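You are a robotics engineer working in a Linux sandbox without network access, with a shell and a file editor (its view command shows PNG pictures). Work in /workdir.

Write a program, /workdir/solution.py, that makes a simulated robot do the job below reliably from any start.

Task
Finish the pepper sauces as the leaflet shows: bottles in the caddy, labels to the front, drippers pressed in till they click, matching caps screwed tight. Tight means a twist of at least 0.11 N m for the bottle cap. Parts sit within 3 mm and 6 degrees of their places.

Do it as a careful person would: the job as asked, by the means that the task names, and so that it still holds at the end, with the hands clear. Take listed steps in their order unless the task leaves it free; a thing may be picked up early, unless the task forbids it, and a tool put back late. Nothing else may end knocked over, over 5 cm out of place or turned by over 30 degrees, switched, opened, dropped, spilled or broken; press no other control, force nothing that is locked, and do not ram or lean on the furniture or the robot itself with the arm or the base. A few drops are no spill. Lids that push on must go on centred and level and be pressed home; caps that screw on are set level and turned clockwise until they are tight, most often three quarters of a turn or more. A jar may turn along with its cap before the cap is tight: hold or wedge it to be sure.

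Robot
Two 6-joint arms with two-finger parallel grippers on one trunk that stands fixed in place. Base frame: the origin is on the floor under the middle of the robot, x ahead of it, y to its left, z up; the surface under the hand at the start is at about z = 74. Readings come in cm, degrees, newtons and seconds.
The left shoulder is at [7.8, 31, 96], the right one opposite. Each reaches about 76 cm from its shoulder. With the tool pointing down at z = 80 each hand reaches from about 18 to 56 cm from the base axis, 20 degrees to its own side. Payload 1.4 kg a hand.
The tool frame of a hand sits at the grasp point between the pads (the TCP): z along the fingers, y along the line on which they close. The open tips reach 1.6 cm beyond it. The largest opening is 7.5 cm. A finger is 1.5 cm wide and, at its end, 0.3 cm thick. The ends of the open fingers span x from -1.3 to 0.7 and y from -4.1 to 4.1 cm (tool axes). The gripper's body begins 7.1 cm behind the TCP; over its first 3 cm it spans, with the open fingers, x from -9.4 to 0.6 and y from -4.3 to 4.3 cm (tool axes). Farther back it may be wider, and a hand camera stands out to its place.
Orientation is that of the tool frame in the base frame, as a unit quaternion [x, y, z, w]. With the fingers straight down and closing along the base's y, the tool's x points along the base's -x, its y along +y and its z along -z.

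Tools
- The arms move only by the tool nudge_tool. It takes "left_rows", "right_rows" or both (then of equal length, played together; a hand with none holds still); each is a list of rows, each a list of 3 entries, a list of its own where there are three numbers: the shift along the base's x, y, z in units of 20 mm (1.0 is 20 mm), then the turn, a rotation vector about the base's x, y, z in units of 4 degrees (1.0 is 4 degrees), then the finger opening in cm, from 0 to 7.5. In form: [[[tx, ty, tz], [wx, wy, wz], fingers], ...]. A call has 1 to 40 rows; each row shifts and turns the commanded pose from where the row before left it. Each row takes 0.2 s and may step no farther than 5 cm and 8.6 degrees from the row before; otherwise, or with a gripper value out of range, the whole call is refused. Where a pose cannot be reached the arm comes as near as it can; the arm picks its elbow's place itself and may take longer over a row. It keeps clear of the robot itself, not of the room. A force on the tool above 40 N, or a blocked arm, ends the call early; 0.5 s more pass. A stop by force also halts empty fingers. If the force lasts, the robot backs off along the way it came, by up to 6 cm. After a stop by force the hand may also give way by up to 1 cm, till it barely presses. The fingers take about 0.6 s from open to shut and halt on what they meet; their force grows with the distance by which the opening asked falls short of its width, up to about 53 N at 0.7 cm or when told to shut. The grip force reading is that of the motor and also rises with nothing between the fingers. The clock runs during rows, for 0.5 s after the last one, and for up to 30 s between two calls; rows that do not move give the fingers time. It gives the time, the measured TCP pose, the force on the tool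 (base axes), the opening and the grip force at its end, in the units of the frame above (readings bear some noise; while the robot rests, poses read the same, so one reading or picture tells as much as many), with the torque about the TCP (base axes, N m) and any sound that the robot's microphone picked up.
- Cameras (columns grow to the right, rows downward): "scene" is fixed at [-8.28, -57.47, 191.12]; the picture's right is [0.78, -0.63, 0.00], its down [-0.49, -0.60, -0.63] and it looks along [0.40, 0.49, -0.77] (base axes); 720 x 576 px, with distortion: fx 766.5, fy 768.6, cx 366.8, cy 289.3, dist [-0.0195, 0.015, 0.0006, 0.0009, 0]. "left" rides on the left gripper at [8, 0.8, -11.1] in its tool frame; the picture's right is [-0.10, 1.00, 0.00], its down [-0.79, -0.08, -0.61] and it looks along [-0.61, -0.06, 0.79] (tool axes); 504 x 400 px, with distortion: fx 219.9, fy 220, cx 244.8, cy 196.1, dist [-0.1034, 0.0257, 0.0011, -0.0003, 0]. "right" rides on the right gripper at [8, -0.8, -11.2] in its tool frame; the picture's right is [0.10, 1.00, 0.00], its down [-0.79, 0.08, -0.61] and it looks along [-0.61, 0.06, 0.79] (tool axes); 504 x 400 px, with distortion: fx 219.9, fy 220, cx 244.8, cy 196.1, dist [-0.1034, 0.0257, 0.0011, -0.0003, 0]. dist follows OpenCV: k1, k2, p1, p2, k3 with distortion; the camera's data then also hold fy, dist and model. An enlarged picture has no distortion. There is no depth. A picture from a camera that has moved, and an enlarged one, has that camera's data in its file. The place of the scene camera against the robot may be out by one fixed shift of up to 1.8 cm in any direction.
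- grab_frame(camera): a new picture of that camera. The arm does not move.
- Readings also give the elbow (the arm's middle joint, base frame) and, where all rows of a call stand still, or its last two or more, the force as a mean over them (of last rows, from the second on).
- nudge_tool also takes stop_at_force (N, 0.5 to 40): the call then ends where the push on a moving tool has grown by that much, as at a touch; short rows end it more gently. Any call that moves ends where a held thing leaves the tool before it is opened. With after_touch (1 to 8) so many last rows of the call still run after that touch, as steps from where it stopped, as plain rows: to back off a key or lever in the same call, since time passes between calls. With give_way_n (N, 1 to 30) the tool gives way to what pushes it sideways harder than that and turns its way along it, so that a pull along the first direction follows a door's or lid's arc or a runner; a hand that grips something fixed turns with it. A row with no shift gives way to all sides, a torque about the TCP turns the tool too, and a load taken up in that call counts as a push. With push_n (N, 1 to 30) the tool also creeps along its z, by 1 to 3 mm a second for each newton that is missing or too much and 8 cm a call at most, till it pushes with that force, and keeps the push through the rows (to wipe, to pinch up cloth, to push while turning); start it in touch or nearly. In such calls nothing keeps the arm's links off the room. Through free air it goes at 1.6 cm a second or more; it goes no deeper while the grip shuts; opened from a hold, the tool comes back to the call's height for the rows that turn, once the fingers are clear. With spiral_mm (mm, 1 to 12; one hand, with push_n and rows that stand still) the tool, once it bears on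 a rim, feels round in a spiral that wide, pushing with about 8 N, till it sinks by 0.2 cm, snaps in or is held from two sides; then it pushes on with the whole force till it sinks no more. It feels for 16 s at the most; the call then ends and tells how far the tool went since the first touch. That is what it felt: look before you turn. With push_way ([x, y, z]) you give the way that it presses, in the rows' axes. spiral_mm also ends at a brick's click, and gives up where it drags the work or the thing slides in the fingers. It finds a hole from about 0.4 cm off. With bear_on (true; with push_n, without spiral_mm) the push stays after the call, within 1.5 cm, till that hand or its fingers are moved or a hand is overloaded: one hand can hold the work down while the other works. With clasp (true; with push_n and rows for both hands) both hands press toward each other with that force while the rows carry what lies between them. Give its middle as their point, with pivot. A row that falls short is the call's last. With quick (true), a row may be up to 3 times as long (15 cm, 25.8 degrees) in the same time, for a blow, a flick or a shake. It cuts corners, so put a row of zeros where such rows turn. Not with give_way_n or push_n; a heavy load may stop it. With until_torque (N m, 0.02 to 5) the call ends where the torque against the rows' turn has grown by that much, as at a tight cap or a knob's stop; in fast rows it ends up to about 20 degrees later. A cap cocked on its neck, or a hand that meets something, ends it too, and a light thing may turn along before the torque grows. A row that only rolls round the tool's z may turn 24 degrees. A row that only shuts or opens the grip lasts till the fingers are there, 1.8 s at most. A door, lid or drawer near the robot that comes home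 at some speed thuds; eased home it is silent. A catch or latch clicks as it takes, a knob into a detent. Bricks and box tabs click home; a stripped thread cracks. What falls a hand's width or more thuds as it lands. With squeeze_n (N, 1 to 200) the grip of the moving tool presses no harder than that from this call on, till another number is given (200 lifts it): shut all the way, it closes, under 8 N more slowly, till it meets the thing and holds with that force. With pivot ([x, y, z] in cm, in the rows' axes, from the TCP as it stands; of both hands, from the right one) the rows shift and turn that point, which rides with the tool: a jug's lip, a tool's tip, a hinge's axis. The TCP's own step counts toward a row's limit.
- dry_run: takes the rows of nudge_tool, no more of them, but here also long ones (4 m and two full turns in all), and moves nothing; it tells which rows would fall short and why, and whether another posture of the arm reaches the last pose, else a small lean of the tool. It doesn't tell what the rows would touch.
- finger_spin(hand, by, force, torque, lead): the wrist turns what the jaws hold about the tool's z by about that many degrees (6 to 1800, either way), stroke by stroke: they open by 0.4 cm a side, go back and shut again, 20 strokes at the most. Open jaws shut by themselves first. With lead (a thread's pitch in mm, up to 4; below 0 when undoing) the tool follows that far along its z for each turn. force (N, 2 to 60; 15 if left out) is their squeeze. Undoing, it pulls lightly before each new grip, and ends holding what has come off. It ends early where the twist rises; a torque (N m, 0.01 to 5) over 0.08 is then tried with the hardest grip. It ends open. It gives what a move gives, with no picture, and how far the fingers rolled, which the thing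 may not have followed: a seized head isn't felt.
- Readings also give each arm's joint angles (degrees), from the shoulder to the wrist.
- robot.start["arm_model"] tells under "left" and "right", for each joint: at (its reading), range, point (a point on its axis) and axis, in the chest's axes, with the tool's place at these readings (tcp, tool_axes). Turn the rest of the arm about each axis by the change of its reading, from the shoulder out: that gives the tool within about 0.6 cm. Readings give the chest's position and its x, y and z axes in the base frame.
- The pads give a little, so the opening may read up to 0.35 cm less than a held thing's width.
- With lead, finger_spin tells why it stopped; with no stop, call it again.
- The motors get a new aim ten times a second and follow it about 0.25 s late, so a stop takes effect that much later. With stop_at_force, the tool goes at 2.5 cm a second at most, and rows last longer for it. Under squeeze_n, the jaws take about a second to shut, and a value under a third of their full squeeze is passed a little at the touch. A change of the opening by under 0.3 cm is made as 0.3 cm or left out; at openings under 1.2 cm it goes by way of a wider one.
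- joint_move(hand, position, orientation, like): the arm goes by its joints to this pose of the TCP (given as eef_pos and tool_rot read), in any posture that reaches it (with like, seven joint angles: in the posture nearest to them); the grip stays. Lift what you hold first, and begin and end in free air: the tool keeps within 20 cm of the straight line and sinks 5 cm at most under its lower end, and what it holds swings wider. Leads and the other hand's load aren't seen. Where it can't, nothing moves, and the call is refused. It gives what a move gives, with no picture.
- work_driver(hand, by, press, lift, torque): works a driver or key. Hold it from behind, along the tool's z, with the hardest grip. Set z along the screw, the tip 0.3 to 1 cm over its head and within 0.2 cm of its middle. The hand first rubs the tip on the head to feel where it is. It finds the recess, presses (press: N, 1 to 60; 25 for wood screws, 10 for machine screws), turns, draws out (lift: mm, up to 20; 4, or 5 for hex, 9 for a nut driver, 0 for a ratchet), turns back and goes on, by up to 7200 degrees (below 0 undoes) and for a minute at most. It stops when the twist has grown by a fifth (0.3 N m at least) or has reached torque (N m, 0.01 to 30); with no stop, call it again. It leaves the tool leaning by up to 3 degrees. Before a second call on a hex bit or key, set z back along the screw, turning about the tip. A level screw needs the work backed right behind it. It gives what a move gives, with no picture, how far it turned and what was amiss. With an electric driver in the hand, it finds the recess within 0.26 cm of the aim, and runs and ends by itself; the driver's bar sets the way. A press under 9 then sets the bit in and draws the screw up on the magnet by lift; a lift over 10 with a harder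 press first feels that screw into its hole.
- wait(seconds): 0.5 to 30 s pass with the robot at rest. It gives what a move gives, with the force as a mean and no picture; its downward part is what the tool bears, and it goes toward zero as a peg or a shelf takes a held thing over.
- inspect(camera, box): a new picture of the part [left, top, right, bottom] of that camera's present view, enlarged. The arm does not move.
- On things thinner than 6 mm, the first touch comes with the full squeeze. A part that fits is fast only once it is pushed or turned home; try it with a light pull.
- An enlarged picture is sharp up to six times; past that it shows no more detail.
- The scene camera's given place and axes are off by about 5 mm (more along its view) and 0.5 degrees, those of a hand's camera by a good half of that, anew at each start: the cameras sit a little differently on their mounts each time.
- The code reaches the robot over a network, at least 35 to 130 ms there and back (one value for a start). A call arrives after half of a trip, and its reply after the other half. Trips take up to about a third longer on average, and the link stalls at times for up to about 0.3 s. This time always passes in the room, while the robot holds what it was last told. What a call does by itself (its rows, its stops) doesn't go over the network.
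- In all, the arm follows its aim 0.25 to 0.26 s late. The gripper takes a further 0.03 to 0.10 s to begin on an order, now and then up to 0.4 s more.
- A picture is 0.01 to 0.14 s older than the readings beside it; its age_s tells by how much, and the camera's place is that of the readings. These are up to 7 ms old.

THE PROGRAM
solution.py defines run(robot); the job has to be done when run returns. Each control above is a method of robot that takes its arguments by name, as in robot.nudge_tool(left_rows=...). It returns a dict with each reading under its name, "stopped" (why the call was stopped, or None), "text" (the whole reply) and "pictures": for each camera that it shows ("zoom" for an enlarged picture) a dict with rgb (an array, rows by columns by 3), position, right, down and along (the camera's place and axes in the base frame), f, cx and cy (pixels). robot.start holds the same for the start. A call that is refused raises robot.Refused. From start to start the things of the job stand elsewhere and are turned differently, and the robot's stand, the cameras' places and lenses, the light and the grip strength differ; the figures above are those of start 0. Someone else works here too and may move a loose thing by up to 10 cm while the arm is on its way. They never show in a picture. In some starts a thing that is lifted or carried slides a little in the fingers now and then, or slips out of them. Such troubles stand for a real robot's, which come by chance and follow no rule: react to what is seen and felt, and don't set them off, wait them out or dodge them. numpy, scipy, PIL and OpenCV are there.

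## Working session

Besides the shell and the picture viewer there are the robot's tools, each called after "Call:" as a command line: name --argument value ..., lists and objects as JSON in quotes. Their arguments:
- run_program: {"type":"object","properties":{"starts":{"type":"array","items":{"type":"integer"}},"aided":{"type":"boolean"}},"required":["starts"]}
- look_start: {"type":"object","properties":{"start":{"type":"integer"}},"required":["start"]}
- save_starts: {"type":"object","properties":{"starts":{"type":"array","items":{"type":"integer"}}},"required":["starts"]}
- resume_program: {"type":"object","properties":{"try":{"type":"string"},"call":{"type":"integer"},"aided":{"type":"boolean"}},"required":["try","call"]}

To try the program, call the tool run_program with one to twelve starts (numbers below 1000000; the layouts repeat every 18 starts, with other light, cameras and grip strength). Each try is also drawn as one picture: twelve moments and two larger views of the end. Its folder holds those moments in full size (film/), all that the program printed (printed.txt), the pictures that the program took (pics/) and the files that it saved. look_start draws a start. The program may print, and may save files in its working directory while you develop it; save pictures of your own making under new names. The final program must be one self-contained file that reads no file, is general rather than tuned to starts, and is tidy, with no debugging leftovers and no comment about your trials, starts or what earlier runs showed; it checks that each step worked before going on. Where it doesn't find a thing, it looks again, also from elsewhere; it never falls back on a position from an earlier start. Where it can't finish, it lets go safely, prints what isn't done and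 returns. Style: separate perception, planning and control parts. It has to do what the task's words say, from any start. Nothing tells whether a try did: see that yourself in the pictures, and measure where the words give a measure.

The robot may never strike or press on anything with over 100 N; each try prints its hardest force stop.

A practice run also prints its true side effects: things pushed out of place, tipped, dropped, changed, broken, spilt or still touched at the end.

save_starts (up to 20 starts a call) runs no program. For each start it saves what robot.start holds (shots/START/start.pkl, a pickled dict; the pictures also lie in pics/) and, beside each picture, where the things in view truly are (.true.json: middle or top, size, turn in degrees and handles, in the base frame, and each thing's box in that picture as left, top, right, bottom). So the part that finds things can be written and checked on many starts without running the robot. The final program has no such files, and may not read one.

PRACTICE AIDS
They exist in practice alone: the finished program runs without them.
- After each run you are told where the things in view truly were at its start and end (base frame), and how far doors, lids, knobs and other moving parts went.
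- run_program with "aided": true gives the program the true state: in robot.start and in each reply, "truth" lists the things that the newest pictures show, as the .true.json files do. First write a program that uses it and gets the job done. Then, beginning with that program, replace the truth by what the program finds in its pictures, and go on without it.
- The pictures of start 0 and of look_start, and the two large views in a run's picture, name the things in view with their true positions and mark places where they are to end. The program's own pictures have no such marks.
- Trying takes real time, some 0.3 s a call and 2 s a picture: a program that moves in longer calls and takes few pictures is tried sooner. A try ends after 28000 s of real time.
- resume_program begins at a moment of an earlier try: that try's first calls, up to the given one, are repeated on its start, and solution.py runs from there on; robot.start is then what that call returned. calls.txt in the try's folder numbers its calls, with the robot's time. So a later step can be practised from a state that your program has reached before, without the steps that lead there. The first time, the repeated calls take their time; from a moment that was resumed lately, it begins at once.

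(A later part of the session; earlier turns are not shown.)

Call:
run_program --starts '[169,170,171,172,173,174,175,176,177,178,179,180]'

```text
start 169: the program ran to its end; ended at 1743 s after 914 calls; force stops 0; side effects: none; picture: runs/045_start169/film.png
truly, at the start (base frame, cm): sauce caddy middle [48.8, -4.9, 76.0], turned 22.0 degrees; pepper sauce bottle middle [55.1, 19.3, 79.9], turned 91.0 degrees; pepper sauce bottle middle [56.7, 27.0, 79.9], turned 74.0 degrees; pepper sauce bottle middle [39.6, 17.3, 79.9], turned -137.0 degrees; dripper middle [39.6, -17.8, 76.0], turned -87.0 degrees; bottle cap middle [55.2, -35.9, 75.7], turned -104.0 degrees; dripper middle [39.9, -22.8, 76.0], turned -87.0 degrees; bottle cap middle [59.1, -19.8, 75.7], turned -162.0 degrees; dripper middle [40.2, -27.8, 76.0], turned -87.0 degrees; bottle cap middle [61.0, -26.2, 75.7], turned -112.0 degrees; dripper rest middle [39.9, -22.8, 74.8], turned -87.0 degrees; measuring cup middle [35.0, -61.0, 93.6], turned -90.0 degrees
truly, at the end (base frame, cm): sauce caddy middle [51.3, -4.6, 76.0], turned 20.0 degrees; pepper sauce bottle middle [44.2, -7.1, 80.9], turned 20.0 degrees; pepper sauce bottle middle [51.3, -4.6, 80.9], turned 18.0 degrees; pepper sauce bottle middle [58.3, -1.9, 80.9], turned 19.0 degrees; dripper middle [51.3, -4.6, 87.3], turned -131.0 degrees; bottle cap middle [44.2, -7.1, 87.3], turned -112.0 degrees; dripper middle [58.3, -1.9, 87.3], turned -176.0 degrees; bottle cap middle [51.3, -4.6, 87.3], turned -105.0 degrees; dripper middle [44.2, -7.1, 87.3], turned 169.0 degrees; bottle cap middle [58.3, -1.9, 87.3], turned -107.0 degrees; measuring cup middle [35.0, -61.0, 93.6], turned -90.0 degrees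; dripper rest middle [39.8, -22.6, 74.8], turned -87.0 degrees; rice jar middle [46.5, -63.0, 99.2], turned -80.0 degrees; lid middle [46.5, -63.0, 107.7], turned -80.0 degrees
truly, parts that move: rice cooker heat dial turns from 210 (shut) to 0 (open) degrees: 210 at the start, 210 to 210 on the way, 210 at the end
The pepper sauces are finished.
wall 1925 cpu 163 fits 218

start 170: the program ran to its end; ended at 1960 s after 1025 calls; force stops 0; side effects: none; picture: runs/045_start170/film.png
truly, at the start (base frame, cm): sauce caddy middle [50.2, 0.5, 76.0], turned -101.0 degrees; pepper sauce bottle middle [56.3, 16.7, 79.9], turned -89.0 degrees; pepper sauce bottle middle [55.7, 36.1, 79.9], turned 172.0 degrees; pepper sauce bottle middle [36.4, 10.8, 79.9], turned 28.0 degrees; dripper middle [36.2, -23.2, 76.0], turned -84.0 degrees; bottle cap middle [50.9, -37.1, 75.7], turned -88.0 degrees; dripper middle [36.8, -28.2, 76.0], turned -84.0 degrees; bottle cap middle [56.1, -21.2, 75.7], turned 18.0 degrees; dripper middle [37.3, -33.1, 76.0], turned -84.0 degrees; bottle cap middle [66.8, -27.7, 75.7], turned -29.0 degrees; dripper rest middle [36.8, -28.2, 74.8], turned -84.0 degrees; measuring cup middle [40.0, -61.0, 93.6], turned -90.0 degrees
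truly, at the end (base frame, cm): sauce caddy middle [51.5, 0.0, 76.0], turned -97.0 degrees; pepper sauce bottle middle [52.4, 7.5, 80.9], turned -99.0 degrees; pepper sauce bottle middle [51.5, 0.0, 80.9], turned -100.0 degrees; pepper sauce bottle middle [50.5, -7.5, 80.9], turned -98.0 degrees; bottle cap middle [52.4, 7.5, 87.3], turned -94.0 degrees; bottle cap middle [51.5, 0.0, 87.3], turned 8.0 degrees; bottle cap middle [50.5, -7.5, 87.3], turned -13.0 degrees; dripper rest middle [36.8, -28.3, 74.8], turned -84.0 degrees; measuring cup middle [40.0, -61.0, 93.6], turned -90.0 degrees; rice jar middle [51.5, -63.0, 99.2], turned -80.0 degrees; lid middle [51.5, -63.0, 107.7], turned -80.0 degrees
Starting over: the caddy has been moved
Starting over: the left arm was stopped: stopped in row 6 (left hand): the held thing left the tool; the comma
The pepper sauces are finished.
wall 2097 cpu 202 fits 245

start 171: the program ran to its end; ended at 1563 s after 820 calls; force stops 0; side effects: none; picture: runs/045_start171/film.png
truly, at the start (base frame, cm): sauce caddy middle [45.4, -7.3, 76.0], turned -56.0 degrees; pepper sauce bottle middle [42.6, 15.9, 79.9], turned -74.0 degrees; pepper sauce bottle middle [51.7, 13.7, 79.9], turned -61.0 degrees; pepper sauce bottle middle [31.0, 5.3, 79.9], turned -94.0 degrees; dripper middle [35.7, -28.2, 76.0], turned -112.0 degrees; bottle cap middle [45.5, -43.9, 75.7], turned -105.0 degrees; dripper middle [33.8, -32.8, 76.0], turned -112.0 degrees; bottle cap middle [47.0, -26.7, 75.7], turned 11.0 degrees; dripper middle [31.9, -37.5, 76.0], turned -112.0 degrees; bottle cap middle [54.0, -33.2, 75.7], turned -89.0 degrees; dripper rest middle [33.8, -32.8, 74.8], turned -112.0 degrees;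 measuring cup middle [30.0, -66.0, 93.6], turned -90.0 degrees
truly, at the end (base frame, cm): sauce caddy middle [43.0, -6.7, 76.0], turned -70.0 degrees; pepper sauce bottle middle [40.5, 0.4, 80.9], turned -72.0 degrees; pepper sauce bottle middle [43.0, -6.7, 80.9], turned -74.0 degrees; pepper sauce bottle middle [45.5, -13.8, 80.9], turned -73.0 degrees; dripper middle [40.5, 0.4, 87.3], turned 136.0 degrees; bottle cap middle [40.5, 0.4, 87.3], turned -50.0 degrees; dripper middle [43.0, -6.7, 87.3], turned -179.0 degrees; bottle cap middle [43.0, -6.7, 87.3], turned 15.0 degrees; dripper middle [45.5, -13.8, 87.3], turned -162.0 degrees; bottle cap middle [45.5, -13.8, 87.3], turned -56.0 degrees; dripper rest middle [33.9, -33.0, 74.8], turned -114.0 degrees; measuring cup middle [30.0, -66.0, 93.6], turned -90.0 degrees; rice jar middle [41.5, -68.0, 99.2], turned -80.0 degrees
The pepper sauces are finished.
wall 1831 cpu 178 fits 219

start 172: the program ran to its end; ended at 1679 s after 901 calls; force stops 0; side effects: none; picture: runs/045_start172/film.png
truly, at the start (base frame, cm): sauce caddy middle [38.6, 0.4, 76.0], turned -122.0 degrees; pepper sauce bottle middle [48.6, 16.8, 79.9], turned -62.0 degrees; pepper sauce bottle middle [41.7, 32.3, 79.9], turned -3.0 degrees; pepper sauce bottle middle [38.0, 19.3, 79.9], turned -22.0 degrees; dripper middle [33.6, -19.1, 76.0], turned -119.0 degrees; bottle cap middle [46.5, -32.9, 75.7], turned 74.0 degrees; dripper middle [31.2, -23.5, 76.0], turned -119.0 degrees; bottle cap middle [45.5, -21.2, 75.7], turned -55.0 degrees; dripper middle [28.7, -27.9, 76.0], turned -119.0 degrees; bottle cap middle [57.0, -24.6, 75.7], turned -92.0 degrees; dripper rest middle [31.2, -23.5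, 74.8], turned -119.0 degrees; measuring cup middle [30.0, -61.0, 93.6], turned -90.0 degrees; leaflet middle [71.6, -22.0, 87.3], turned 90.0 degrees; leaflet middle [67.4, 28.7, 87.3], turned -83.0 degrees; rice jar middle [41.5, -63.0, 99.2], turned -80.0 degrees
truly, at the end (base frame, cm): sauce caddy middle [38.6, 0.4, 76.0], turned -122.0 degrees; pepper sauce bottle middle [42.6, 6.7, 80.9], turned -125.0 degrees; pepper sauce bottle middle [38.6, 0.4, 80.9], turned -125.0 degrees; pepper sauce bottle middle [34.6, -6.0, 80.9], turned -125.0 degrees; bottle cap middle [42.6, 6.7, 87.3], turned 120.0 degrees; bottle cap middle [38.6, 0.4, 87.3], turned 36.0 degrees; bottle cap middle [34.6, -6.0, 87.3], turned -53.0 degrees; dripper rest middle [31.6, -23.5, 74.8], turned -119.0 degrees; measuring cup middle [30.0, -61.0, 93.6], turned -90.0 degrees; rice jar middle [41.5, -63.0, 99.2], turned -80.0 degrees; lid middle [41.5, -63.0, 107.7], turned -80.0 degrees; leaflet middle [67.4, 28.7, 87.3], turned -83.0 degrees
truly, parts that move: rice cooker heat dial turns from 210 (shut) to 0 (open) degrees: 210 at the start, 210 to 210 on the way, 210 at the end
The pepper sauces are finished.
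wall 1923 cpu 154 fits 218

start 173: the program ran to its end; ended at 1514 s after 904 calls; force stops 0; side effects: none; picture: runs/045_start173/film.png
truly, at the start (base frame, cm): sauce caddy middle [50.3, -7.9, 76.0], turned -124.0 degrees; pepper sauce bottle middle [47.6, 14.1, 79.9], turned -55.0 degrees; pepper sauce bottle middle [43.3, 25.2, 79.9], turned -43.0 degrees; pepper sauce bottle middle [34.5, 7.0, 79.9], turned -58.0 degrees; dripper middle [41.6, -26.8, 76.0], turned -99.0 degrees; bottle cap middle [56.4, -43.3, 75.7], turned -8.0 degrees; dripper middle [40.8, -31.8, 76.0], turned -99.0 degrees; bottle cap middle [53.6, -24.3, 75.7], turned -94.0 degrees; dripper middle [40.0, -36.7, 76.0], turned -99.0 degrees; bottle cap middle [59.4, -25.7, 75.7], turned -94.0 degrees; dripper rest middle [40.8, -31.8, 74.8], turned -99.0 degrees; measuring cup middle [35.0, -66.0, 93.6], turned -90.0 degrees; rice jar middle [46.5, -68.0, 99.2], turned -80.0 degrees
truly, at the end (base frame, cm): sauce caddy middle [49.7, -10.6, 76.0], turned -110.0 degrees; pepper sauce bottle middle [52.3, -3.6, 80.9], turned -110.0 degrees; pepper sauce bottle middle [49.7, -10.6, 80.9], turned -110.0 degrees; pepper sauce bottle middle [47.0, -17.7, 80.9], turned -111.0 degrees; dripper middle [49.7, -10.6, 87.3], turned 39.0 degrees; bottle cap middle [56.4, -43.3, 75.7], turned -8.0 degrees; dripper middle [47.0, -17.7, 87.4], turned 157.0 degrees; bottle cap middle [53.6, -24.3, 75.7], turned -94.0 degrees; dripper middle [52.3, -3.6, 87.3], turned -174.0 degrees; bottle cap middle [59.4, -25.7, 75.7], turned -94.0 degrees; dripper rest middle [40.4, -31.9, 74.8], turned -102.0 degrees; measuring cup middle [35.0, -66.0, 93.6], turned -90.0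 degrees; rice jar middle [46.5, -68.0, 99.2], turned -80.0 degrees
Starting over: the yellow bottle slid in the fingers
Starting over: the dripper did not click
Starting over: not found: dripper
Starting over: the dripper is not where it was
Starting over: no dripper is left
wall 1821 cpu 263 fits 607

start 174: the program ran to its end; ended at 1757 s after 942 calls; force stops 0; side effects: none; picture: runs/045_start174/film.png
truly, at the start (base frame, cm): sauce caddy middle [46.6, -5.2, 76.0], turned -117.0 degrees; pepper sauce bottle middle [47.9, 16.6, 79.9], turned -90.0 degrees; pepper sauce bottle middle [49.5, 23.1, 79.9], turned 61.0 degrees; pepper sauce bottle middle [32.8, 9.7, 79.9], turned 41.0 degrees; dripper middle [32.1, -16.7, 76.0], turned -127.0 degrees; bottle cap middle [43.0, -44.3, 75.7], turned -55.0 degrees; dripper middle [29.1, -20.7, 76.0], turned -127.0 degrees; bottle cap middle [42.0, -27.5, 75.7], turned -4.0 degrees; dripper middle [26.1, -24.8, 76.0], turned -127.0 degrees; bottle cap middle [49.4, -25.2, 75.7], turned -93.0 degrees; dripper rest middle [29.1, -20.7, 74.8], turned -127.0 degrees; measuring cup middle [30.0, -66.0, 93.6], turned -90.0 degrees; leaflet middle [71.6, -27.0, 87.3], turned 90.0 degrees
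truly, at the end (base frame, cm): sauce caddy middle [47.2, -5.7, 76.0], turned -105.0 degrees; pepper sauce bottle middle [49.1, 1.6, 80.9], turned -107.0 degrees; pepper sauce bottle middle [47.2, -5.7, 80.9], turned -108.0 degrees; pepper sauce bottle middle [45.1, -12.9, 80.9], turned -108.0 degrees; dripper middle [49.1, 1.6, 87.3], turned 56.0 degrees; bottle cap middle [49.1, 1.6, 87.3], turned 6.0 degrees; dripper middle [47.2, -5.7, 87.3], turned -122.0 degrees; bottle cap middle [47.2, -5.7, 87.3], turned -33.0 degrees; dripper middle [45.1, -12.9, 87.3], turned 178.0 degrees; bottle cap middle [45.1, -12.9, 87.3], turned 1.0 degrees; dripper rest middle [29.4, -20.9, 74.8], turned -127.0 degrees; measuring cup middle [30.0, -66.0, 93.6], turned -90.0 degrees; rice jar middle [41.5, -68.0, 99.2], turned -80.0 degrees; lid middle [41.5, -68.0, 107.7], turned -80.0 degrees
truly, parts that move: rice cooker heat dial turns from 210 (shut) to 0 (open) degrees: 210 at the start, 210 to 210 on the way, 210 at the end
Starting over: the right arm was stopped: stopped in row 6 (right hand): the held thing left the tool; the com
The pepper sauces are finished.
wall 1953 cpu 171 fits 224

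start 175: the program ran to its end; ended at 1632 s after 888 calls; force stops 0; side effects: none; picture: runs/045_start175/film.png
truly, at the start (base frame, cm): sauce caddy middle [39.3, 2.7, 76.0], turned -105.0 degrees; pepper sauce bottle middle [45.4, 22.7, 79.9], turned -55.0 degrees; pepper sauce bottle middle [45.4, 29.8, 79.9], turned 30.0 degrees; pepper sauce bottle middle [31.8, 22.5, 79.9], turned -76.0 degrees; dripper middle [34.8, -20.4, 76.0], turned -99.0 degrees; bottle cap middle [43.6, -32.8, 75.7], turned -32.0 degrees; dripper middle [34.1, -25.3, 76.0], turned -99.0 degrees; bottle cap middle [56.2, -9.0, 75.7], turned -93.0 degrees; dripper middle [33.3, -30.3, 76.0], turned -99.0 degrees; bottle cap middle [50.6, -16.8, 75.7], turned -156.0 degrees; dripper rest middle [34.1, -25.3, 74.8], turned -99.0 degrees; measuring cup middle [30.0, -56.0, 93.6], turned -90.0 degrees; rice jar middle [41.5, -58.0, 99.2], turned -80.0 degrees; lid middle [41.5, -58.0, 107.7], turned -80.0 degrees
truly, at the end (base frame, cm): sauce caddy middle [38.8, 1.8, 76.0], turned -91.0 degrees; pepper sauce bottle middle [38.9, 9.3, 80.9], turned -94.0 degrees; pepper sauce bottle middle [38.8, 1.8, 80.9], turned -94.0 degrees; pepper sauce bottle middle [38.7, -5.7, 80.9], turned -94.0 degrees; dripper middle [38.8, 1.8, 87.3], turned 114.0 degrees; bottle cap middle [38.9, 9.3, 87.3], turned 1.0 degrees; dripper middle [38.7, -5.7, 87.3], turned -94.0 degrees; bottle cap middle [38.8, 1.8, 87.3], turned -77.0 degrees; dripper middle [38.9, 9.3, 87.3], turned 27.0 degrees; bottle cap middle [38.7, -5.7, 87.3], turned -159.0 degrees; measuring cup middle [30.0, -56.0, 93.6], turned -90.0 degrees; dripper rest middle [34.3, -25.4, 74.8], turned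 -97.0 degrees; rice jar middle [41.5, -58.0, 99.2], turned -80.0 degrees; lid middle [41.5, -58.0, 107.7], turned -80.0 degrees; rice cooker heat dial middle [52.3, -65.0, 96.2], turned to 210.0 degrees (shut 210.0, open 0.0); leaflet middle [65.9, 31.7, 87.3], turned -98.0 degrees
truly, parts that move: rice cooker heat dial turns from 210 (shut) to 0 (open) degrees: 210 at the start, 210 to 210 on the way, 210 at the end
The pepper sauces are finished.
wall 1841 cpu 149 fits 203

start 176: the program ran to its end; ended at 1719 s after 904 calls; force stops 0; side effects: none; picture: runs/045_start176/film.png
truly, at the start (base frame, cm): sauce caddy middle [47.1, 9.3, 76.0], turned -56.0 degrees; pepper sauce bottle middle [59.4, 31.4, 79.9], turned -96.0 degrees; pepper sauce bottle middle [40.6, 37.1, 79.9], turned -21.0 degrees; pepper sauce bottle middle [39.4, 29.3, 79.9], turned -78.0 degrees; dripper middle [48.1, -12.5, 76.0], turned -96.0 degrees; bottle cap middle [58.9, -25.7, 75.7], turned -108.0 degrees; dripper middle [47.6, -17.5, 76.0], turned -96.0 degrees; bottle cap middle [54.3, -9.4, 75.7], turned -92.0 degrees; dripper middle [47.1, -22.4, 76.0], turned -96.0 degrees; bottle cap middle [66.2, -9.0, 75.7], turned 75.0 degrees; measuring cup middle [40.0, -51.0, 93.6], turned -90.0 degrees; rice jar middle [51.5, -53.0, 99.2], turned -80.0 degrees; rice cooker heat dial middle [62.3, -60.0, 96.2], turned to 210.0 degrees (shut 210.0, open 0.0); dripper rest middle [47.6, -17.5, 74.8], turned -96.0 degrees
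truly, at the end (base frame, cm): sauce caddy middle [48.4, 7.4, 76.0], turned -49.0 degrees; pepper sauce bottle middle [43.4, 13.1, 80.9], turned -49.0 degrees; pepper sauce bottle middle [48.4, 7.4, 80.9], turned -51.0 degrees; pepper sauce bottle middle [53.3, 1.7, 80.9], turned -52.0 degrees; dripper middle [53.3, 1.7, 87.3], turned 98.0 degrees; bottle cap middle [43.4, 13.1, 87.3], turned -51.0 degrees; dripper middle [48.4, 7.4, 87.3], turned -123.0 degrees; bottle cap middle [48.4, 7.4, 87.3], turned -82.0 degrees; dripper middle [43.4, 13.1, 87.3], turned 56.0 degrees; bottle cap middle [53.3, 1.7, 87.3], turned 84.0 degrees; measuring cup middle [40.0, -51.0, 93.6], turned -90.0 degrees; rice jar middle [51.5, -53.0, 99.2], turned -80.0 degrees; lid middle [51.5, -53.0, 107.7], turned -80.0 degrees; dripper rest middle [47.4, -17.5, 74.8], turned -96.0 degrees
truly, parts that move: rice cooker heat dial turns from 210 (shut) to 0 (open) degrees: 210 at the start, 210 to 210 on the way, 210 at the end
The pepper sauces are finished.
wall 1928 cpu 170 fits 212

start 177: the program ran to its end; ended at 1539 s after 821 calls; force stops 0; side effects: none; picture: runs/045_start177/film.png
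truly, at the start (base frame, cm): sauce caddy middle [36.1, 10.9, 76.0], turned -23.0 degrees; pepper sauce bottle middle [34.1, 26.6, 79.9], turned -77.0 degrees; pepper sauce bottle middle [39.3, 50.8, 79.9], turned -65.0 degrees; pepper sauce bottle middle [40.6, 39.2, 79.9], turned -122.0 degrees; dripper middle [32.3, -5.4, 76.0], turned -110.0 degrees; bottle cap middle [38.8, -21.7, 75.7], turned -96.0 degrees; dripper middle [30.6, -10.1, 76.0], turned -110.0 degrees; bottle cap middle [39.5, -5.8, 75.7], turned -93.0 degrees; dripper middle [28.9, -14.8, 76.0], turned -110.0 degrees; bottle cap middle [42.3, -12.5, 75.7], turned -126.0 degrees; dripper rest middle [30.6, -10.1, 74.8], turned -110.0 degrees; measuring cup middle [25.0, -46.0, 93.6], turned -90.0 degrees; rice jar middle [36.5, -48.0, 99.2], turned -80.0 degrees; leaflet middle [66.6, -7.0, 87.3], turned 90.0 degrees; leaflet middle [62.2, 42.0, 87.3], turned -89.0 degrees
truly, at the end (base frame, cm): sauce caddy middle [33.6, 5.6, 76.0], turned -26.0 degrees; pepper sauce bottle middle [26.9, 8.9, 80.9], turned -29.0 degrees; pepper sauce bottle middle [33.6, 5.6, 80.9], turned -29.0 degrees; pepper sauce bottle middle [40.4, 2.3, 80.9], turned -29.0 degrees; dripper middle [40.4, 2.3, 87.3], turned 17.0 degrees; bottle cap middle [26.9, 8.9, 87.3], turned -49.0 degrees; dripper middle [33.6, 5.6, 87.3], turned 0.0 degrees; bottle cap middle [33.6, 5.6, 87.3], turned -69.0 degrees; dripper middle [26.9, 8.9, 87.3], turned -47.0 degrees; bottle cap middle [40.4, 2.3, 87.3], turned -105.0 degrees; measuring cup middle [25.0, -46.0, 93.6], turned -90.0 degrees; lid middle [36.5, -48.0, 107.7], turned -80.0 degrees; rice jar middle [36.5, -48.0, 99.2], turned -80.0 degrees; rice cooker heat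 dial middle [47.3, -55.0, 96.2], turned to 210.0 degrees (shut 210.0, open 0.0); dripper rest middle [30.5, -9.8, 74.8], turned -107.0 degrees; leaflet middle [62.2, 42.0, 87.3], turned -89.0 degrees
truly, parts that move: rice cooker heat dial turns from 210 (shut) to 0 (open) degrees: 210 at the start, 210 to 210 on the way, 210 at the end
Starting over: the caddy has been moved
The pepper sauces are finished.
wall 1894 cpu 177 fits 209

start 178: the program ran to its end; ended at 1586 s after 853 calls; force stops 0; side effects: none; picture: runs/045_start178/film.png
truly, at the start (base frame, cm): sauce caddy middle [32.9, -1.3, 76.0], turned -83.0 degrees; pepper sauce bottle middle [44.8, 16.2, 79.9], turned 134.0 degrees; pepper sauce bottle middle [43.4, 32.8, 79.9], turned -161.0 degrees; pepper sauce bottle middle [23.2, 14.4, 79.9], turned -98.0 degrees; dripper middle [26.9, -20.2, 76.0], turned -75.0 degrees; bottle cap middle [50.7, -29.3, 75.7], turned -90.0 degrees; dripper middle [28.2, -25.0, 76.0], turned -75.0 degrees; bottle cap middle [50.1, -16.6, 75.7], turned -84.0 degrees; dripper middle [29.5, -29.8, 76.0], turned -75.0 degrees; bottle cap middle [38.0, -32.9, 75.7], turned -113.0 degrees; dripper rest middle [28.2, -25.0, 74.8], turned -75.0 degrees; leaflet middle [66.6, -22.0, 87.3], turned 90.0 degrees
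truly, at the end (base frame, cm): sauce caddy middle [32.8, -1.3, 76.0], turned -83.0 degrees; pepper sauce bottle middle [31.9, 6.2, 80.9], turned -86.0 degrees; pepper sauce bottle middle [32.9, -1.3, 80.9], turned -86.0 degrees; pepper sauce bottle middle [33.8, -8.7, 80.9], turned -86.0 degrees; dripper middle [32.9, -1.3, 87.3], turned -142.0 degrees; bottle cap middle [31.9, 6.2, 87.3], turned -33.0 degrees; dripper middle [31.9, 6.2, 87.3], turned 139.0 degrees; bottle cap middle [32.9, -1.3, 87.3], turned -42.0 degrees; dripper middle [33.8, -8.7, 87.3], turned -145.0 degrees; bottle cap middle [33.8, -8.7, 87.3], turned -63.0 degrees; dripper rest middle [28.7, -25.1, 74.8], turned -73.0 degrees; measuring cup middle [25.0, -61.0, 93.6], turned -90.0 degrees; rice jar middle [36.5, -63.0, 99.2], turned -80.0 degrees; leaflet middle [65.6, 26.9, 87.3], turned -90.0 degrees
The pepper sauces are finished.
wall 1807 cpu 157 fits 213

start 179: the program ran to its end; ended at 1820 s after 932 calls; force stops 0; side effects: none; picture: runs/045_start179/film.png
truly, at the start (base frame, cm): sauce caddy middle [47.1, -5.1, 76.0], turned -62.0 degrees; pepper sauce bottle middle [54.5, 13.9, 79.9], turned -77.0 degrees; pepper sauce bottle middle [38.6, 35.8, 79.9], turned 133.0 degrees; pepper sauce bottle middle [31.8, 19.8, 79.9], turned -85.0 degrees; dripper middle [37.4, -24.4, 76.0], turned -112.0 degrees; bottle cap middle [58.2, -25.5, 75.7], turned -89.0 degrees; dripper middle [35.5, -29.0, 76.0], turned -112.0 degrees; bottle cap middle [49.3, -22.3, 75.7], turned 162.0 degrees; dripper middle [33.6, -33.6, 76.0], turned -112.0 degrees; bottle cap middle [54.6, -30.7, 75.7], turned -77.0 degrees; dripper rest middle [35.5, -29.0, 74.8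], turned -112.0 degrees; measuring cup middle [35.0, -61.0, 93.6], turned -90.0 degrees; rice jar middle [46.5, -63.0, 99.2], turned -80.0 degrees; lid middle [46.5, -63.0, 107.7], turned -80.0 degrees
truly, at the end (base frame, cm): sauce caddy middle [44.4, -5.0, 76.0], turned -72.0 degrees; pepper sauce bottle middle [42.0, 2.1, 80.9], turned -74.0 degrees; pepper sauce bottle middle [44.4, -5.1, 80.9], turned -74.0 degrees; pepper sauce bottle middle [46.7, -12.2, 80.9], turned -74.0 degrees; dripper middle [42.0, 2.1, 87.3], turned -129.0 degrees; bottle cap middle [42.0, 2.1, 87.3], turned -34.0 degrees; dripper middle [46.7, -12.2, 87.3], turned -73.0 degrees; bottle cap middle [44.4, -5.1, 87.3], turned 150.0 degrees; dripper middle [44.4, -5.1, 87.3], turned 165.0 degrees; bottle cap middle [46.7, -12.2, 87.3], turned 42.0 degrees; dripper rest middle [35.9, -29.1, 74.8], turned -115.0 degrees; measuring cup middle [35.0, -61.0, 93.6], turned -90.0 degrees; lid middle [46.5, -63.0, 107.7], turned -80.0 degrees; rice jar middle [46.5, -63.0, 99.2], turned -80.0 degrees
truly, parts that move: rice cooker heat dial turns from 210 (shut) to 0 (open) degrees: 210 at the start, 210 to 210 on the way, 210 at the end
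The pepper sauces are finished.
wall 2000 cpu 162 fits 212

start 180: the program ran to its end; ended at 1696 s after 882 calls; force stops 0; side effects: none; picture: runs/045_start180/film.png
truly, at the start (base frame, cm): sauce caddy middle [53.3, 5.8, 76.0], turned -143.0 degrees; pepper sauce bottle middle [61.3, 22.7, 79.9], turned -89.0 degrees; pepper sauce bottle middle [56.2, 29.8, 79.9], turned -5.0 degrees; pepper sauce bottle middle [38.8, 23.2, 79.9], turned 38.0 degrees; dripper middle [43.1, -17.9, 76.0], turned -104.0 degrees; bottle cap middle [51.5, -32.0, 75.7], turned -103.0 degrees; dripper middle [41.9, -22.8, 76.0], turned -104.0 degrees; bottle cap middle [54.6, -17.1, 75.7], turned -71.0 degrees; dripper middle [40.6, -27.6, 76.0], turned -104.0 degrees; bottle cap middle [66.3, -12.5, 75.7], turned -101.0 degrees; dripper rest middle [41.9, -22.8, 74.8], turned -104.0 degrees; measuring cup middle [40.0, -56.0, 93.6], turned -90.0 degrees
truly, at the end (base frame, cm): sauce caddy middle [54.0, 2.6, 76.0], turned -132.0 degrees; pepper sauce bottle middle [59.0, 8.2, 80.9], turned -133.0 degrees; pepper sauce bottle middle [54.0, 2.6, 80.9], turned -135.0 degrees; pepper sauce bottle middle [48.9, -3.0, 80.9], turned -132.0 degrees; dripper middle [54.0, 2.6, 87.3], turned -179.0 degrees; bottle cap middle [59.0, 8.2, 87.3], turned -114.0 degrees; bottle cap middle [54.0, 2.6, 87.3], turned -59.0 degrees; bottle cap middle [48.9, -3.0, 87.3], turned -105.0 degrees; measuring cup middle [40.0, -56.0, 93.6], turned -90.0 degrees; dripper rest middle [41.7, -22.9, 74.8], turned -103.0 degrees; rice jar middle [51.5, -58.0, 99.2], turned -80.0 degrees; lid middle [51.5, -58.0, 107.7], turned -80.0 degrees
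truly, parts that move: rice cooker heat dial turns from 210 (shut) to 0 (open) degrees: 210 at the start, 210 to 210 on the way, 210 at the end
The pepper sauces are finished.
wall 1946 cpu 179 fits 216
```

```bash
cd /workdir/runs; n=$(grep -n "did not click" 045_start173/log.txt | head -1 | cut -d: -f1); sed -n "$((n-45)),$((n+22))p" 045_start173/log.txt | cut -c1-190; grep -h PRESS 045*/log.txt | cut -c1-150 | awk '{print $4,$6}' | sort | uniq -c
```

```text
[226 502]   v81 examine l caddy r0.6 sc 0.88 sh 0.92 n 570 at [ 38.91 -10.77  74.02] moved [ 0.16  0.12 -0.02] yaw 59.7 tilt 0.1 err [ 2.  -1.1  1.1  0.4  0.1 -0. ]
[226 502]     read_faces [ 0. 23.]
[226 502]     ENTERED green bottle True [-0.04  0.05  1.97] tilt 2.2
[229 511]     grip (5.4,) -> 5.38 at [42.9 -4.3 81.5] h-31 t15
[231 515]   v82 examine l caddy r0.6 sc 0.99 sh 0.92 n 744 at [ 38.79 -10.82  74.02] moved [-0.1  -0.04  0.01] yaw 59.4 tilt 0.1 err [ 2.1 -1.1  1.1  0.4  0.1 -0. ]
[231 515]     read_faces [ 0. 24.]
[231 515] check_seated green bottle left
[232 517]   v83 close green bottle  True sh 0.98 n 197 moved [-0.01  0.09 -0.14] turn [ 0.4  0.4 -0. ] tilt 0.6 local [7.57 0.06 0.86]
[232 517] set_dripper red
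[232 520]     grasp 0.0 right [ 40.5 -38.2  77.5] h83 t0
[232 524]     grasp 0.0 right [ 41.1 -33.2  77.5] h83 t0
[232 529]     grasp 0.0 right [ 41.7 -28.4  77.5] h-97 t0
[232 536]     grasp 0.0 right [ 40.5 -38.2  77.5] h83 t0
[232 536] pick right dripper 
[233 543]     travel l [ 27.  30. 102.] h0 t6 miss [-0.23  0.04 -0.79]
[234 546]     travel r [ 40.5 -38.2  83.5] h83 t0 miss [-0.19  0.06  0.52]
[235 548]   v84 examine r dripper rest r3.0 sc 0.98 sh 1.00 n 136 at [ 41.4  -31.42  73.77] moved [ 0.29  1.87 -0.38] yaw 81.2 tilt 1.0 err [0.3 0.6 2.8 0.5 0.4 0.1]
[239 553]   v85 examine r dripper rest r0.6 sc 0.98 sh 0.98 n 186 at [ 41.44 -31.21  73.97] moved [0.05 0.28 0.12] yaw 81.6 tilt 0.7 err [0.5 0.6 2.7 0.5 0.3 0.1]
[240 554]   v86 close dripper  True sh 0.98 n 271 moved [-0.01  0.08 -0.09] turn [-0.5 -0.   0.1] tilt 0.5 local [-4.92  0.02  1.51]
[243 558]   v87 close dripper  True sh 0.97 n 294 moved [-0.03  0.05 -0.07] turn [ 0.  -0.  -0.1] tilt 0.4 local [-4.87  0.06  1.43]
[246 564]   v88 close dripper  True sh 0.97 n 296 moved [-0.06  0.02 -0.05] turn [ 0.1  0.1 -0. ] tilt 0.4 local [-4.86  0.12  1.38]
[250 579]     settle missed [-0.09  0.05 -0.21  0.14  0.27  0.04]
[251 584]     grip (0, 30) -> 1.83 at [ 40.6 -36.1  77.3] h82 t1
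[253 589]   v89 close dripper held True sh 0.91 n 218 moved [-0.03 -0.01 -0.02] turn [-0.2  0.1  0. ] tilt 1.0 local [-0.05  0.04  2.  ]
[253 589] insert right red bottle 
[254 594]     travel r [ 35.  -17.3  92.1] h29 t0 miss [0.09 0.08 0.14]
[255 598]   v90 examine r caddy r3.0 sc 0.99 sh 0.89 n 404 at [ 38.58 -10.19  73.88] moved [-0.22  0.61 -0.13] yaw 58.8 tilt 0.3 err [0.7 0.6 2.6 0.5 0.2 0.1]
[255 598]     read_faces [ 0. 24.]
[257 603]   v91 close dripper held True sh 0.95 n 168 moved [ 0.01  0.   -0.01] turn [-0.1  0.2  0.1] tilt 0.4 local [-0.06  0.04  2.01]
[257 603]   v92 close red bottle  True sh 0.88 n 271 moved [-0.04  0.07 -0.11] turn [ 0.1  0.5 -1.3] tilt 0.5 local [-7.47  0.07  0.89]
[257 603]     HOVER dripper h1.80 True calls 2 at entry [-0.07 -0.09] z 1.91 tilt 0.4
[262 610]   v93 close dripper held True sh 0.94 n 181 moved [-0. -0.  0.] turn [-0.  -0.1  0.1] tilt 0.6 local [-0.05  0.04  2.01]
[262 611]   v94 close red bottle  True sh 0.90 n 280 moved [-0.01 -0.24  0.01] turn [-0.2  0.  -0.7] tilt 0.5 local [-7.67 -0.05  0.9 ]
[262 611]     HOVER dripper h0.90 False calls 5 at entry [0.07 0.16] z 0.85 tilt 0.6
[267 617]   v95 close dripper held True sh 0.94 n 194 moved [ 0.   -0.   -0.01] turn [-0.1  0.   0.1] tilt 1.9 local [-0.06  0.04  2.02]
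[267 618]   v96 close red bottle  True sh 0.89 n 274 moved [-0.02  0.03 -0.03] turn [-0.1 -0.   0.1] tilt 0.5 local [-7.66 -0.01  0.87]
[267 618]     HOVER dripper h0.45 True calls 5 at entry [ 0.05 -0.06] z 0.35 tilt 1.9
[271 625]     SINK dripper want 1.16 got 1.09 calls 4 F [-0.9 -0.3  3.7]
[273 628]   v97 close dripper held True sh 0.95 n 194 moved [0.   0.01 0.  ] turn [ 0.2 -0.1  0.1] tilt 3.4 local [-0.06  0.04  2.02]
[273 628]   v98 close red bottle  True sh 0.86 n 230 moved [-0.   -0.02  0.02] turn [ 0.  -0.   0.1] tilt 0.5 local [-7.68 -0.02  0.89]
[273 628]     ENTERED dripper True [ 0.02 -0.    0.13] tilt 3.4
[282 643]     PRESS False calls 9 F [-0.4 -0.3 26.1] moved [ 0.01  0.15 -0.46  0.22  0.06 -0.01] t4
[284 647]     grip (2.75,) -> 2.73 at [ 34.9 -16.7  88.6] h27 t4
[286 649]     grip (0,) -> 1.83 at [ 34.9 -16.7  89. ] h27 t3
[295 663]     PRESS False calls 9 F [ 0.2 -0.3 24.6] moved [-0.02  0.11 -0.67 -0.06  0.22 -0.  ] t3
[295 663] PRINT Starting over: the dripper did not click
[295 663] RECOVER the dripper did not click ['attempt:2285', 'set_dripper:2187', 'press_home:2147']
[299 673] set_dripper red
[299 675] insert right red bottle 
[300 677]     travel r [ 34.9 -16.9  92.3] h26 t0 miss [-0.07 -0.04  0.05]
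[301 684]   v99 examine r caddy r3.0 sc 0.98 sh 0.89 n 401 at [ 38.8  -10.43  73.93] moved [ 0.19 -0.13  0.01] yaw 58.6 tilt 0.3 err [0.6 0.6 2.6 0.5 0.1 0.2]
[301 684]     read_faces [ 0. 24.]
[303 689]   v100 close dripper held True sh 0.96 n 159 moved [ 0.02 -0.05  0.53] turn [ 1.7 -2.5  0. ] tilt 3.6 local [0.06 0.05 1.89]
[303 690]   v101 close red bottle  True sh 0.90 n 276 moved [-0.11  0.03 -0.12] turn [ 0.1  0.5 -0.7] tilt 0.5 local [-7.53  0.11  0.88]
[303 690]     HOVER dripper h1.80 True calls 2 at entry [ 0. -0.] z 2.58 tilt 3.6
[306 694]   v102 close dripper held True sh 0.95 n 176 moved [ 0.01  0.   -0.01] turn [-0.  -0.1 -0.1] tilt 0.3 local [0.05 0.04 1.9 ]
[306 694]   v103 close red bottle  True sh 0.87 n 268 moved [-0.08 -0.02  0.03] turn [-0.2  0.  -0.5] tilt 0.6 local [-7.59  0.17  0.9 ]
[306 694]     HOVER dripper h0.90 True calls 3 at entry [0.06 0.01] z 0.96 tilt 0.3
[308 696]   v104 close dripper held True sh 0.93 n 184 moved [-0.  0. -0.] turn [-0.1 -0.1 -0.1] tilt 1.3 local [0.05 0.04 1.9 ]
[308 696]   v105 close red bottle  True sh 0.88 n 271 moved [-0.12 -0.01 -0.03] turn [-0.   0.2 -0.1] tilt 0.7 local [-7.66  0.26  0.88]
[308 696]     HOVER dripper h0.45 True calls 2 at entry [0.07 0.01] z 0.44 tilt 1.3
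[311 701]     SINK dripper want 1.25 got 1.18 calls 3 F [-1.8 -0.9  2.5]
[313 703]   v106 close dripper held True sh 0.95 n 203 moved [ 0.01  0.   -0.01] turn [ 0.1 -0.1 -0. ] tilt 3.2 local [0.04 0.04 1.91]
[313 704]   v107 close red bottle  True sh 0.86 n 231 moved [-0.02 -0.07 -0.08] turn [-0.3 -0.  -0.4] tilt 0.8 local [-7.73  0.24  0.79]
[313 704]     ENTERED dripper True [-0.02 -0.01  0.2 ] tilt 3.2
[322 719]     PRESS False calls 9 F [-0.4 -0.7 28.3] moved [ 0.15  0.21 -0.33  0.2  -0.3   0.11] t6
[324 723]     grip (2.75,) -> 2.73 at [ 34.9 -16.7  88.6] h28 t5
[326 726]     grip (0,) -> 1.83 at [ 35.1 -16.6  88.9] h28 t5
     11 False 9
      1 True 3
      6 True 4
     10 True 5
      8 True 6
      8 True 7
      2 True 8
```

```bash
cd /workdir/runs; n=$(grep -n "did not click" 045_start173/log.txt | head -1 | cut -d: -f1); sed -n "$((n+23)),\$p" 045_start173/log.txt | grep "PRESS\|grip\|RECOVER\|ENTERED\|set_\|reply\|held" | cut -c1-170 | head -70; echo; grep PRESS 045*/log.txt | grep -v start173 | cut -c10-13,21-140
```

```text
[335 741]     PRESS False calls 9 F [ 0.3 -0.6 24.8] moved [ 0.07  0.06 -0.61  0.25 -0.05 -0.01] t5
[335 741] RECOVER the dripper did not click ['attempt:2285', 'set_dripper:2187', 'press_home:2147']
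[338 749] set_dripper red
[342 767]   v109 close dripper held True sh 0.98 n 171 moved [-0.04  0.03  0.37] turn [ 0.9 -2.  -0. ] tilt 2.2 local [0.24 0.04 1.89]
[344 770]   v111 close dripper held True sh 0.99 n 186 moved [-0. -0. -0.] turn [-0.1 -0.1  0. ] tilt 0.2 local [0.24 0.04 1.9 ]
[355 784]   v113 close dripper held True sh 0.99 n 197 moved [-0.02 -0.01  0.  ] turn [-0.   0.1  0.1] tilt 1.5 local [0.27 0.04 1.9 ]
[360 792]   v115 close dripper held True sh 0.96 n 218 moved [ 0.01  0.01 -0.01] turn [ 0.2 -0.4  0. ] tilt 3.0 local [0.26 0.04 1.9 ]
[360 792]     ENTERED dripper True [0.02 0.03 0.07] tilt 3.0
[369 808]     PRESS False calls 9 F [-0.9  0.2 27.3] moved [ 0.2   0.17 -0.36  0.42 -0.25 -0.02] t8
[371 811]     grip (2.75,) -> 2.81 at [ 35.5 -16.5  88.5] h27 t6
[373 815]     grip (0,) -> 0.12 at [ 35.6 -16.4  88.9] h26 t6
[373 815] RECOVER the dripper did not click ['attempt:2285', 'set_dripper:2187', 'press_home:2147']
[376 820]     grip (4,) -> 4.02 at [ 35.7 -16.4  88.8] h26 t5
[438 938] RECOVER not found: dripper ['attempt:2285', 'search:1816']
[504 1045] RECOVER not found: dripper ['attempt:2285', 'search:1816']
[506 1047] set_dripper red
[522 1082]     grip (0, 30) -> 1.83 at [ 41.5 -31.1  77.4] h80 t0
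[524 1086]   v446 close dripper held True sh 0.92 n 225 moved [ 0.26 -0.1  -0.02] turn [-0.1  0.6 -0.1] tilt 1.3 local [0.1  0.04 1.97]
[528 1097]   v448 close dripper held True sh 0.93 n 167 moved [ 0.01  0.01 -0.03] turn [-0.1  0.2  0. ] tilt 0.3 local [0.09 0.05 2.01]
[540 1129]   v450 close dripper held True sh 0.48 n 103 moved [-0.22 -0.26  0.65] turn [-6.3 11.6 -0.1] tilt 14.1 local [ 0.41 -0.08  1.36]
[544 1139]   v452 close dripper held True sh 0.88 n 138 moved [-0.06  0.13  0.12] turn [-16.4  33.3  -0.2] tilt 36.1 local [0.37 0.06 1.24]
[548 1150]   v454 close dripper held True sh 0.90 n 115 moved [-0.02 -0.02  0.01] turn [-0.6  0.9 -0. ] tilt 0.5 local [0.38 0.05 1.22]
[554 1162]   v456 close dripper held True sh 0.94 n 108 moved [ 0.01 -0.   -0.  ] turn [-0.2  0.   0.1] tilt 0.7 local [0.38 0.05 1.22]
[554 1162]     ENTERED dripper True [0.2  0.16 0.22] tilt 0.7
[563 1176]     PRESS False calls 9 F [-4.  -1.7 23.3] moved [-1.2  -0.18 -1.2  -0.7   3.17  0.41] t52
[565 1181]     grip (2.75,) -> 2.73 at [ 36.9 -15.7  88.2] h29 t55
[567 1184]     grip (0,) -> 0.00 at [ 39.9 -14.4  90.1] h28 t65
[567 1184] RECOVER the dripper did not click ['attempt:2285', 'set_dripper:2187', 'press_home:2147']
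[570 1187]     grip (4,) -> 4.02 at [ 40.3 -14.2  90.2] h28 t65
[588 1215] set_dripper yellow
[612 1260]     grip (0, 30) -> 1.83 at [ 41.8 -26.7  77.4] h-102 t0
[614 1263]   v502 close dripper held True sh 0.89 n 213 moved [ 0.08  0.05 -0.04] turn [ 0.3 -0.1  0.1] tilt 0.5 local [-0.01  0.05  2.01]
[618 1279]   v504 close dripper held True sh 0.88 n 166 moved [ 0.  0. -0.] turn [ 0. -0.  0.] tilt 0.6 local [-0.01  0.04  2.01]
[623 1285]   v506 close dripper held True sh 0.91 n 180 moved [-0.01 -0.    0.01] turn [ 0.1 -0.  -0. ] tilt 0.8 local [-0.01  0.05  2.  ]
[624 1286]   v508 close dripper held True sh 0.91 n 177 moved [-0. -0.  0.] turn [0. 0. 0.] tilt 0.9 local [-0.    0.05  2.  ]
[629 1293]   v510 close dripper held True sh 0.95 n 194 moved [0.   0.   0.01] turn [ 0.1 -0.1  0.1] tilt 2.8 local [-0.01  0.05  1.99]
[629 1294]     ENTERED dripper True [0.   0.02 0.12] tilt 2.8
[634 1301]     reply  ['heard: snap'] force [-1.2 -2.1 14.1] width 1.83
[634 1301]     PRESS True calls 5 F [-1.2 -2.1 14.1] moved [ 0.05  0.05 -0.35  0.    0.    0.11] t2
[636 1305]     grip (3.6,) -> 3.63 at [ 39.1 -10.3  88.7] h28 t2
[638 1307] set_dripper green
[652 1326]     grip (0, 30) -> 1.83 at [ 28.5 -22.2  76.3] h43 t21
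[654 1329]   v526 close dripper held True sh 0.98 n 121 moved [ 0.1  -0.05 -0.03] turn [ 0.4 -0.2 -0.2] tilt 0.9 local [0.14 0.04 1.23]
[656 1350]   v527 close dripper held True sh 0.94 n 116 moved [-0.01 -0.    0.  ] turn [-0.3  0.2  0.1] tilt 24.2 local [0.14 0.05 1.22]
[658 1354]     reply stopped in row 6 (right hand): the force on the tool changed by as muc [] force [ 1.4  0.7 -1.4] width 1.83
[661 1357]     grip (3.6,) -> 3.63 at [30.3  0.6 76.4] h60 t46
[673 1379] RECOVER the dripper is not where it was ['attempt:2285', 'set_dripper:2184', 'fetch:2014', 'pick:1924', 'approach:1910', 'look:1823']
[679 1387] set_dripper green
[705 1422]     grip (0, 30) -> 1.83 at [30.9  1.  76.2] h62 t35
[707 1425]   v560 close dripper held True sh 0.92 n 194 moved [-0.08 -0.02 -0.02] turn [0.1 0.  0.5] tilt 0.9 local [-0.22 -0.03  1.47]
[710 1453]   v561 close dripper held True sh 0.92 n 195 moved [ 0. -0. -0.] turn [-0.2 -0.   0.1] tilt 83.8 local [-0.23 -0.03  1.48]
[715 1461]     grip (3.6,) -> 3.63 at [30.9  2.5 76.3] h-99 t50
[730 1490]     grip (0, 30) -> 1.83 at [31.4  2.4 76.5] h31 t0
[732 1492]   v574 close dripper held True sh 0.91 n 212 moved [-0.01  0.03 -0.03] turn [-0.3 -0.   0.1] tilt 1.1 local [0.07 0.04 1.7 ]
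[735 1509]   v576 close dripper held True sh 0.93 n 173 moved [-0.    0.    0.01] turn [ 0.1 -0.   0. ] tilt 0.8 local [0.07 0.04 1.69]
[737 1511]   v578 close dripper held True sh 0.92 n 178 moved [-0.    0.01  0.01] turn [-0.   0.1  0. ] tilt 0.7 local [0.08 0.04 1.68]
[740 1515]   v580 close dripper held True sh 0.91 n 180 moved [0. 0. 0.] turn [0. 0. 0.] tilt 0.8 local [0.08 0.04 1.68]
[752 1535]   v582 close dripper held True sh 0.95 n 184 moved [ 0. -0. -0.] turn [ 0.  -0.1  0. ] tilt 1.6 local [0.08 0.04 1.68]
[752 1535]     ENTERED dripper True [ 0.05 -0.01  0.28] tilt 1.6
[761 1550]     PRESS False calls 9 F [-1.4 -1.  25.4] moved [-0.23 -0.31 -0.61 -0.95  0.4   0.17] t2
[763 1553]     grip (2.75,) -> 2.73 at [42.5 -4.2 88.7] h-61 t2
[765 1556]     grip (0,) -> 1.83 at [42.6 -4.1 89.3] h-61 t1
[774 1572]     PRESS False calls 9 F [-0.3  0.  22.5] moved [-0.17 -0.24 -1.06 -1.06  0.46  0.11] t1
[774 1572] RECOVER the dripper did not click ['attempt:2285', 'set_dripper:2187', 'press_home:2147']
[777 1580] set_dripper green
[782 1594]   v585 close dripper held True sh 0.87 n 175 moved [-0.02 -0.03  0.39] turn [ 1.2 -0.1 -0. ] tilt 1.1 local [0.07 0.05 1.91]
[784 1597]   v587 close dripper held True sh 0.90 n 174 moved [-0.  0.  0.] turn [-0.  0. -0.] tilt 0.1 local [0.08 0.04 1.91]
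[786 1600]   v589 close dripper held True sh 0.91 n 188 moved [-0.    0.    0.01] turn [0. 0. 0.] tilt 0.1 local [0.08 0.04 1.9 ]
[790 1605]   v591 close dripper held True sh 0.94 n 190 moved [ 0.   -0.   -0.01] turn [ 0.1 -0.1  0. ] tilt 0.7 local [0.08 0.05 1.91]
[790 1605]     ENTERED dripper True [ 0.01 -0.08  0.15] tilt 0.7

169/:[277 653]     PRESS True calls 7 F [ 0.3 -0.2 19.4] moved [ 0.13 -0.05 -0.6  -0.2  -0.16 -0.1 ] t2
169/:[316 740]     PRESS True calls 7 F [ 2.1  1.  20.3] moved [-0.4  -0.29 -0.87 -0.77  1.08 -0.05] t17
169/:[365 843]     PRESS True calls 5 F [-0.5 -0.5 14.9] moved [ 0.03  0.02 -0.5  -0.22  0.07  0.12] t2
170/:[356 883]     PRESS True calls 3 F [ 1.9  2.1 13.3] moved [ 0.01 -0.13 -0.38 -0.35  0.09  0.  ] t1
170/:[403 983]     PRESS True calls 4 F [ 0.4 -0.3 12.7] moved [-0.14  0.08 -0.54  0.15  0.57  0.09] t1
170/:[451 1071]     PRESS True calls 7 F [ 0.3  1.7 20.5] moved [-0.02 -0.23 -0.72 -0.85  0.17  0.18] t2
171/:[229 582]     PRESS True calls 5 F [-0.3  0.3 13.5] moved [ 0.16 -0.03 -0.71 -0.23 -0.03  0.01] t2
171/:[278 715]     PRESS True calls 4 F [ 0.1 -0.2 12.9] moved [ 0.17  0.12 -0.47 -0.23 -0.23  0.13] t2
171/:[328 814]     PRESS True calls 4 F [-0.6 -0.1 11.1] moved [-0.05 -0.2  -0.6  -0.46  0.08  0.16] t1
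172/:[245 591]     PRESS True calls 5 F [ 0.5  0.3 16.6] moved [ 0.1   0.07 -0.34  0.08 -0.21  0.  ] t3
172/:[307 733]     PRESS True calls 6 F [-2.1 -0.6 18.8] moved [-0.15 -0.18 -0.63 -0.85  0.5   0.07] t16
172/:[359 862]     PRESS True calls 6 F [ 0.3  0.  17.5] moved [-0.17  0.08 -0.54  0.13  0.44 -0.  ] t2
174/:[296 718]     PRESS True calls 6 F [-0.6 -0.6 17.2] moved [ 0.13  0.01 -0.5  -0.1  -0.13  0.01] t3
174/:[342 835]     PRESS True calls 6 F [-2.9 -1.5 16.7] moved [ 0.08  0.18 -0.53  0.32  0.16 -0.01] t2
174/:[390 937]     PRESS True calls 5 F [-0.3 -0.2 16.2] moved [ 0.06 -0.14 -0.51 -0.71  0.14  0.01] t2
175/:[239 572]     PRESS True calls 8 F [ 0.3 -0.2 23. ] moved [-0.28 -0.41 -0.84 -1.06  0.68  0.12] t19
175/:[282 675]     PRESS True calls 5 F [-1.  -0.2 14.4] moved [ 0.07  0.18 -0.35  0.24 -0.08 -0.  ] t2
175/:[328 775]     PRESS True calls 6 F [-0.4 -1.3 21. ] moved [ 0.12 -0.08 -0.47 -0.53 -0.21  0.16] t2
176/:[233 587]     PRESS True calls 6 F [ 0.9  2.7 17.5] moved [-0.3  -0.11 -0.75 -0.42  0.57  0.09] t17
176/:[284 718]     PRESS True calls 4 F [ 1.8  0.8 13.6] moved [-0.12  0.05 -0.46 -0.13  0.32  0.23] t12
176/:[339 820]     PRESS True calls 7 F [ 0.2  0.3 19.6] moved [-0.28  0.11 -0.74  0.35  0.97 -0.04] t2
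177/:[238 652]     PRESS True calls 5 F [-0.5 -1.2 15.6] moved [-0.17  0.11 -0.48  0.04  0.47  0.02] t1
177/:[288 788]     PRESS True calls 5 F [ 0.4  0.  15.8] moved [ 0.08 -0.12 -0.34 -0.15 -0.07  0.  ] t2
177/:[331 879]     PRESS True calls 5 F [ 0.9  0.7 14.4] moved [ 0.02  0.12 -0.4   0.38 -0.17 -0.01] t2
178/:[260 627]     PRESS True calls 7 F [ 0.7  0.5 20.5] moved [ 0.12 -0.07 -0.49 -0.18 -0.17  0.01] t1
178/:[307 733]     PRESS True calls 7 F [ 0.8  1.6 20.3] moved [-0.05 -0.2  -0.69 -0.76 -0.08  0.15] t1
178/:[356 835]     PRESS True calls 5 F [-0.6 -0.1 15.3] moved [ 0.11  0.14 -0.46 -0.06 -0.16  0.01] t2
179/:[263 710]     PRESS True calls 6 F [ 1.3 -0.4 20.5] moved [ 0.06 -0.15 -0.63 -0.56  0.17 -0.1 ] t2
179/:[320 830]     PRESS True calls 7 F [-0.1  0.5 20.9] moved [-0.06 -0.2  -0.67 -0.67  0.06  0.01] t2
179/:[371 928]     PRESS True calls 7 F [-0.4  0.2 22.3] moved [-0.08 -0.17 -0.72 -0.6   0.49 -0.06] t11
180/:[236 573]     PRESS True calls 4 F [-1.3 -0.5 13.6] moved [-0.17 -0.16 -0.44 -0.58  0.39  0.28] t24
180/:[281 707]     PRESS True calls 4 F [ 0.2 -0.3 13.4] moved [ 0.15 -0.02 -0.31 -0.15 -0.43  0.12] t2
180/:[320 786]     PRESS True calls 6 F [-0.9 -0.8 19. ] moved [-0.06 -0.08 -0.45 -0.7   0.24  0.06] t11
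```

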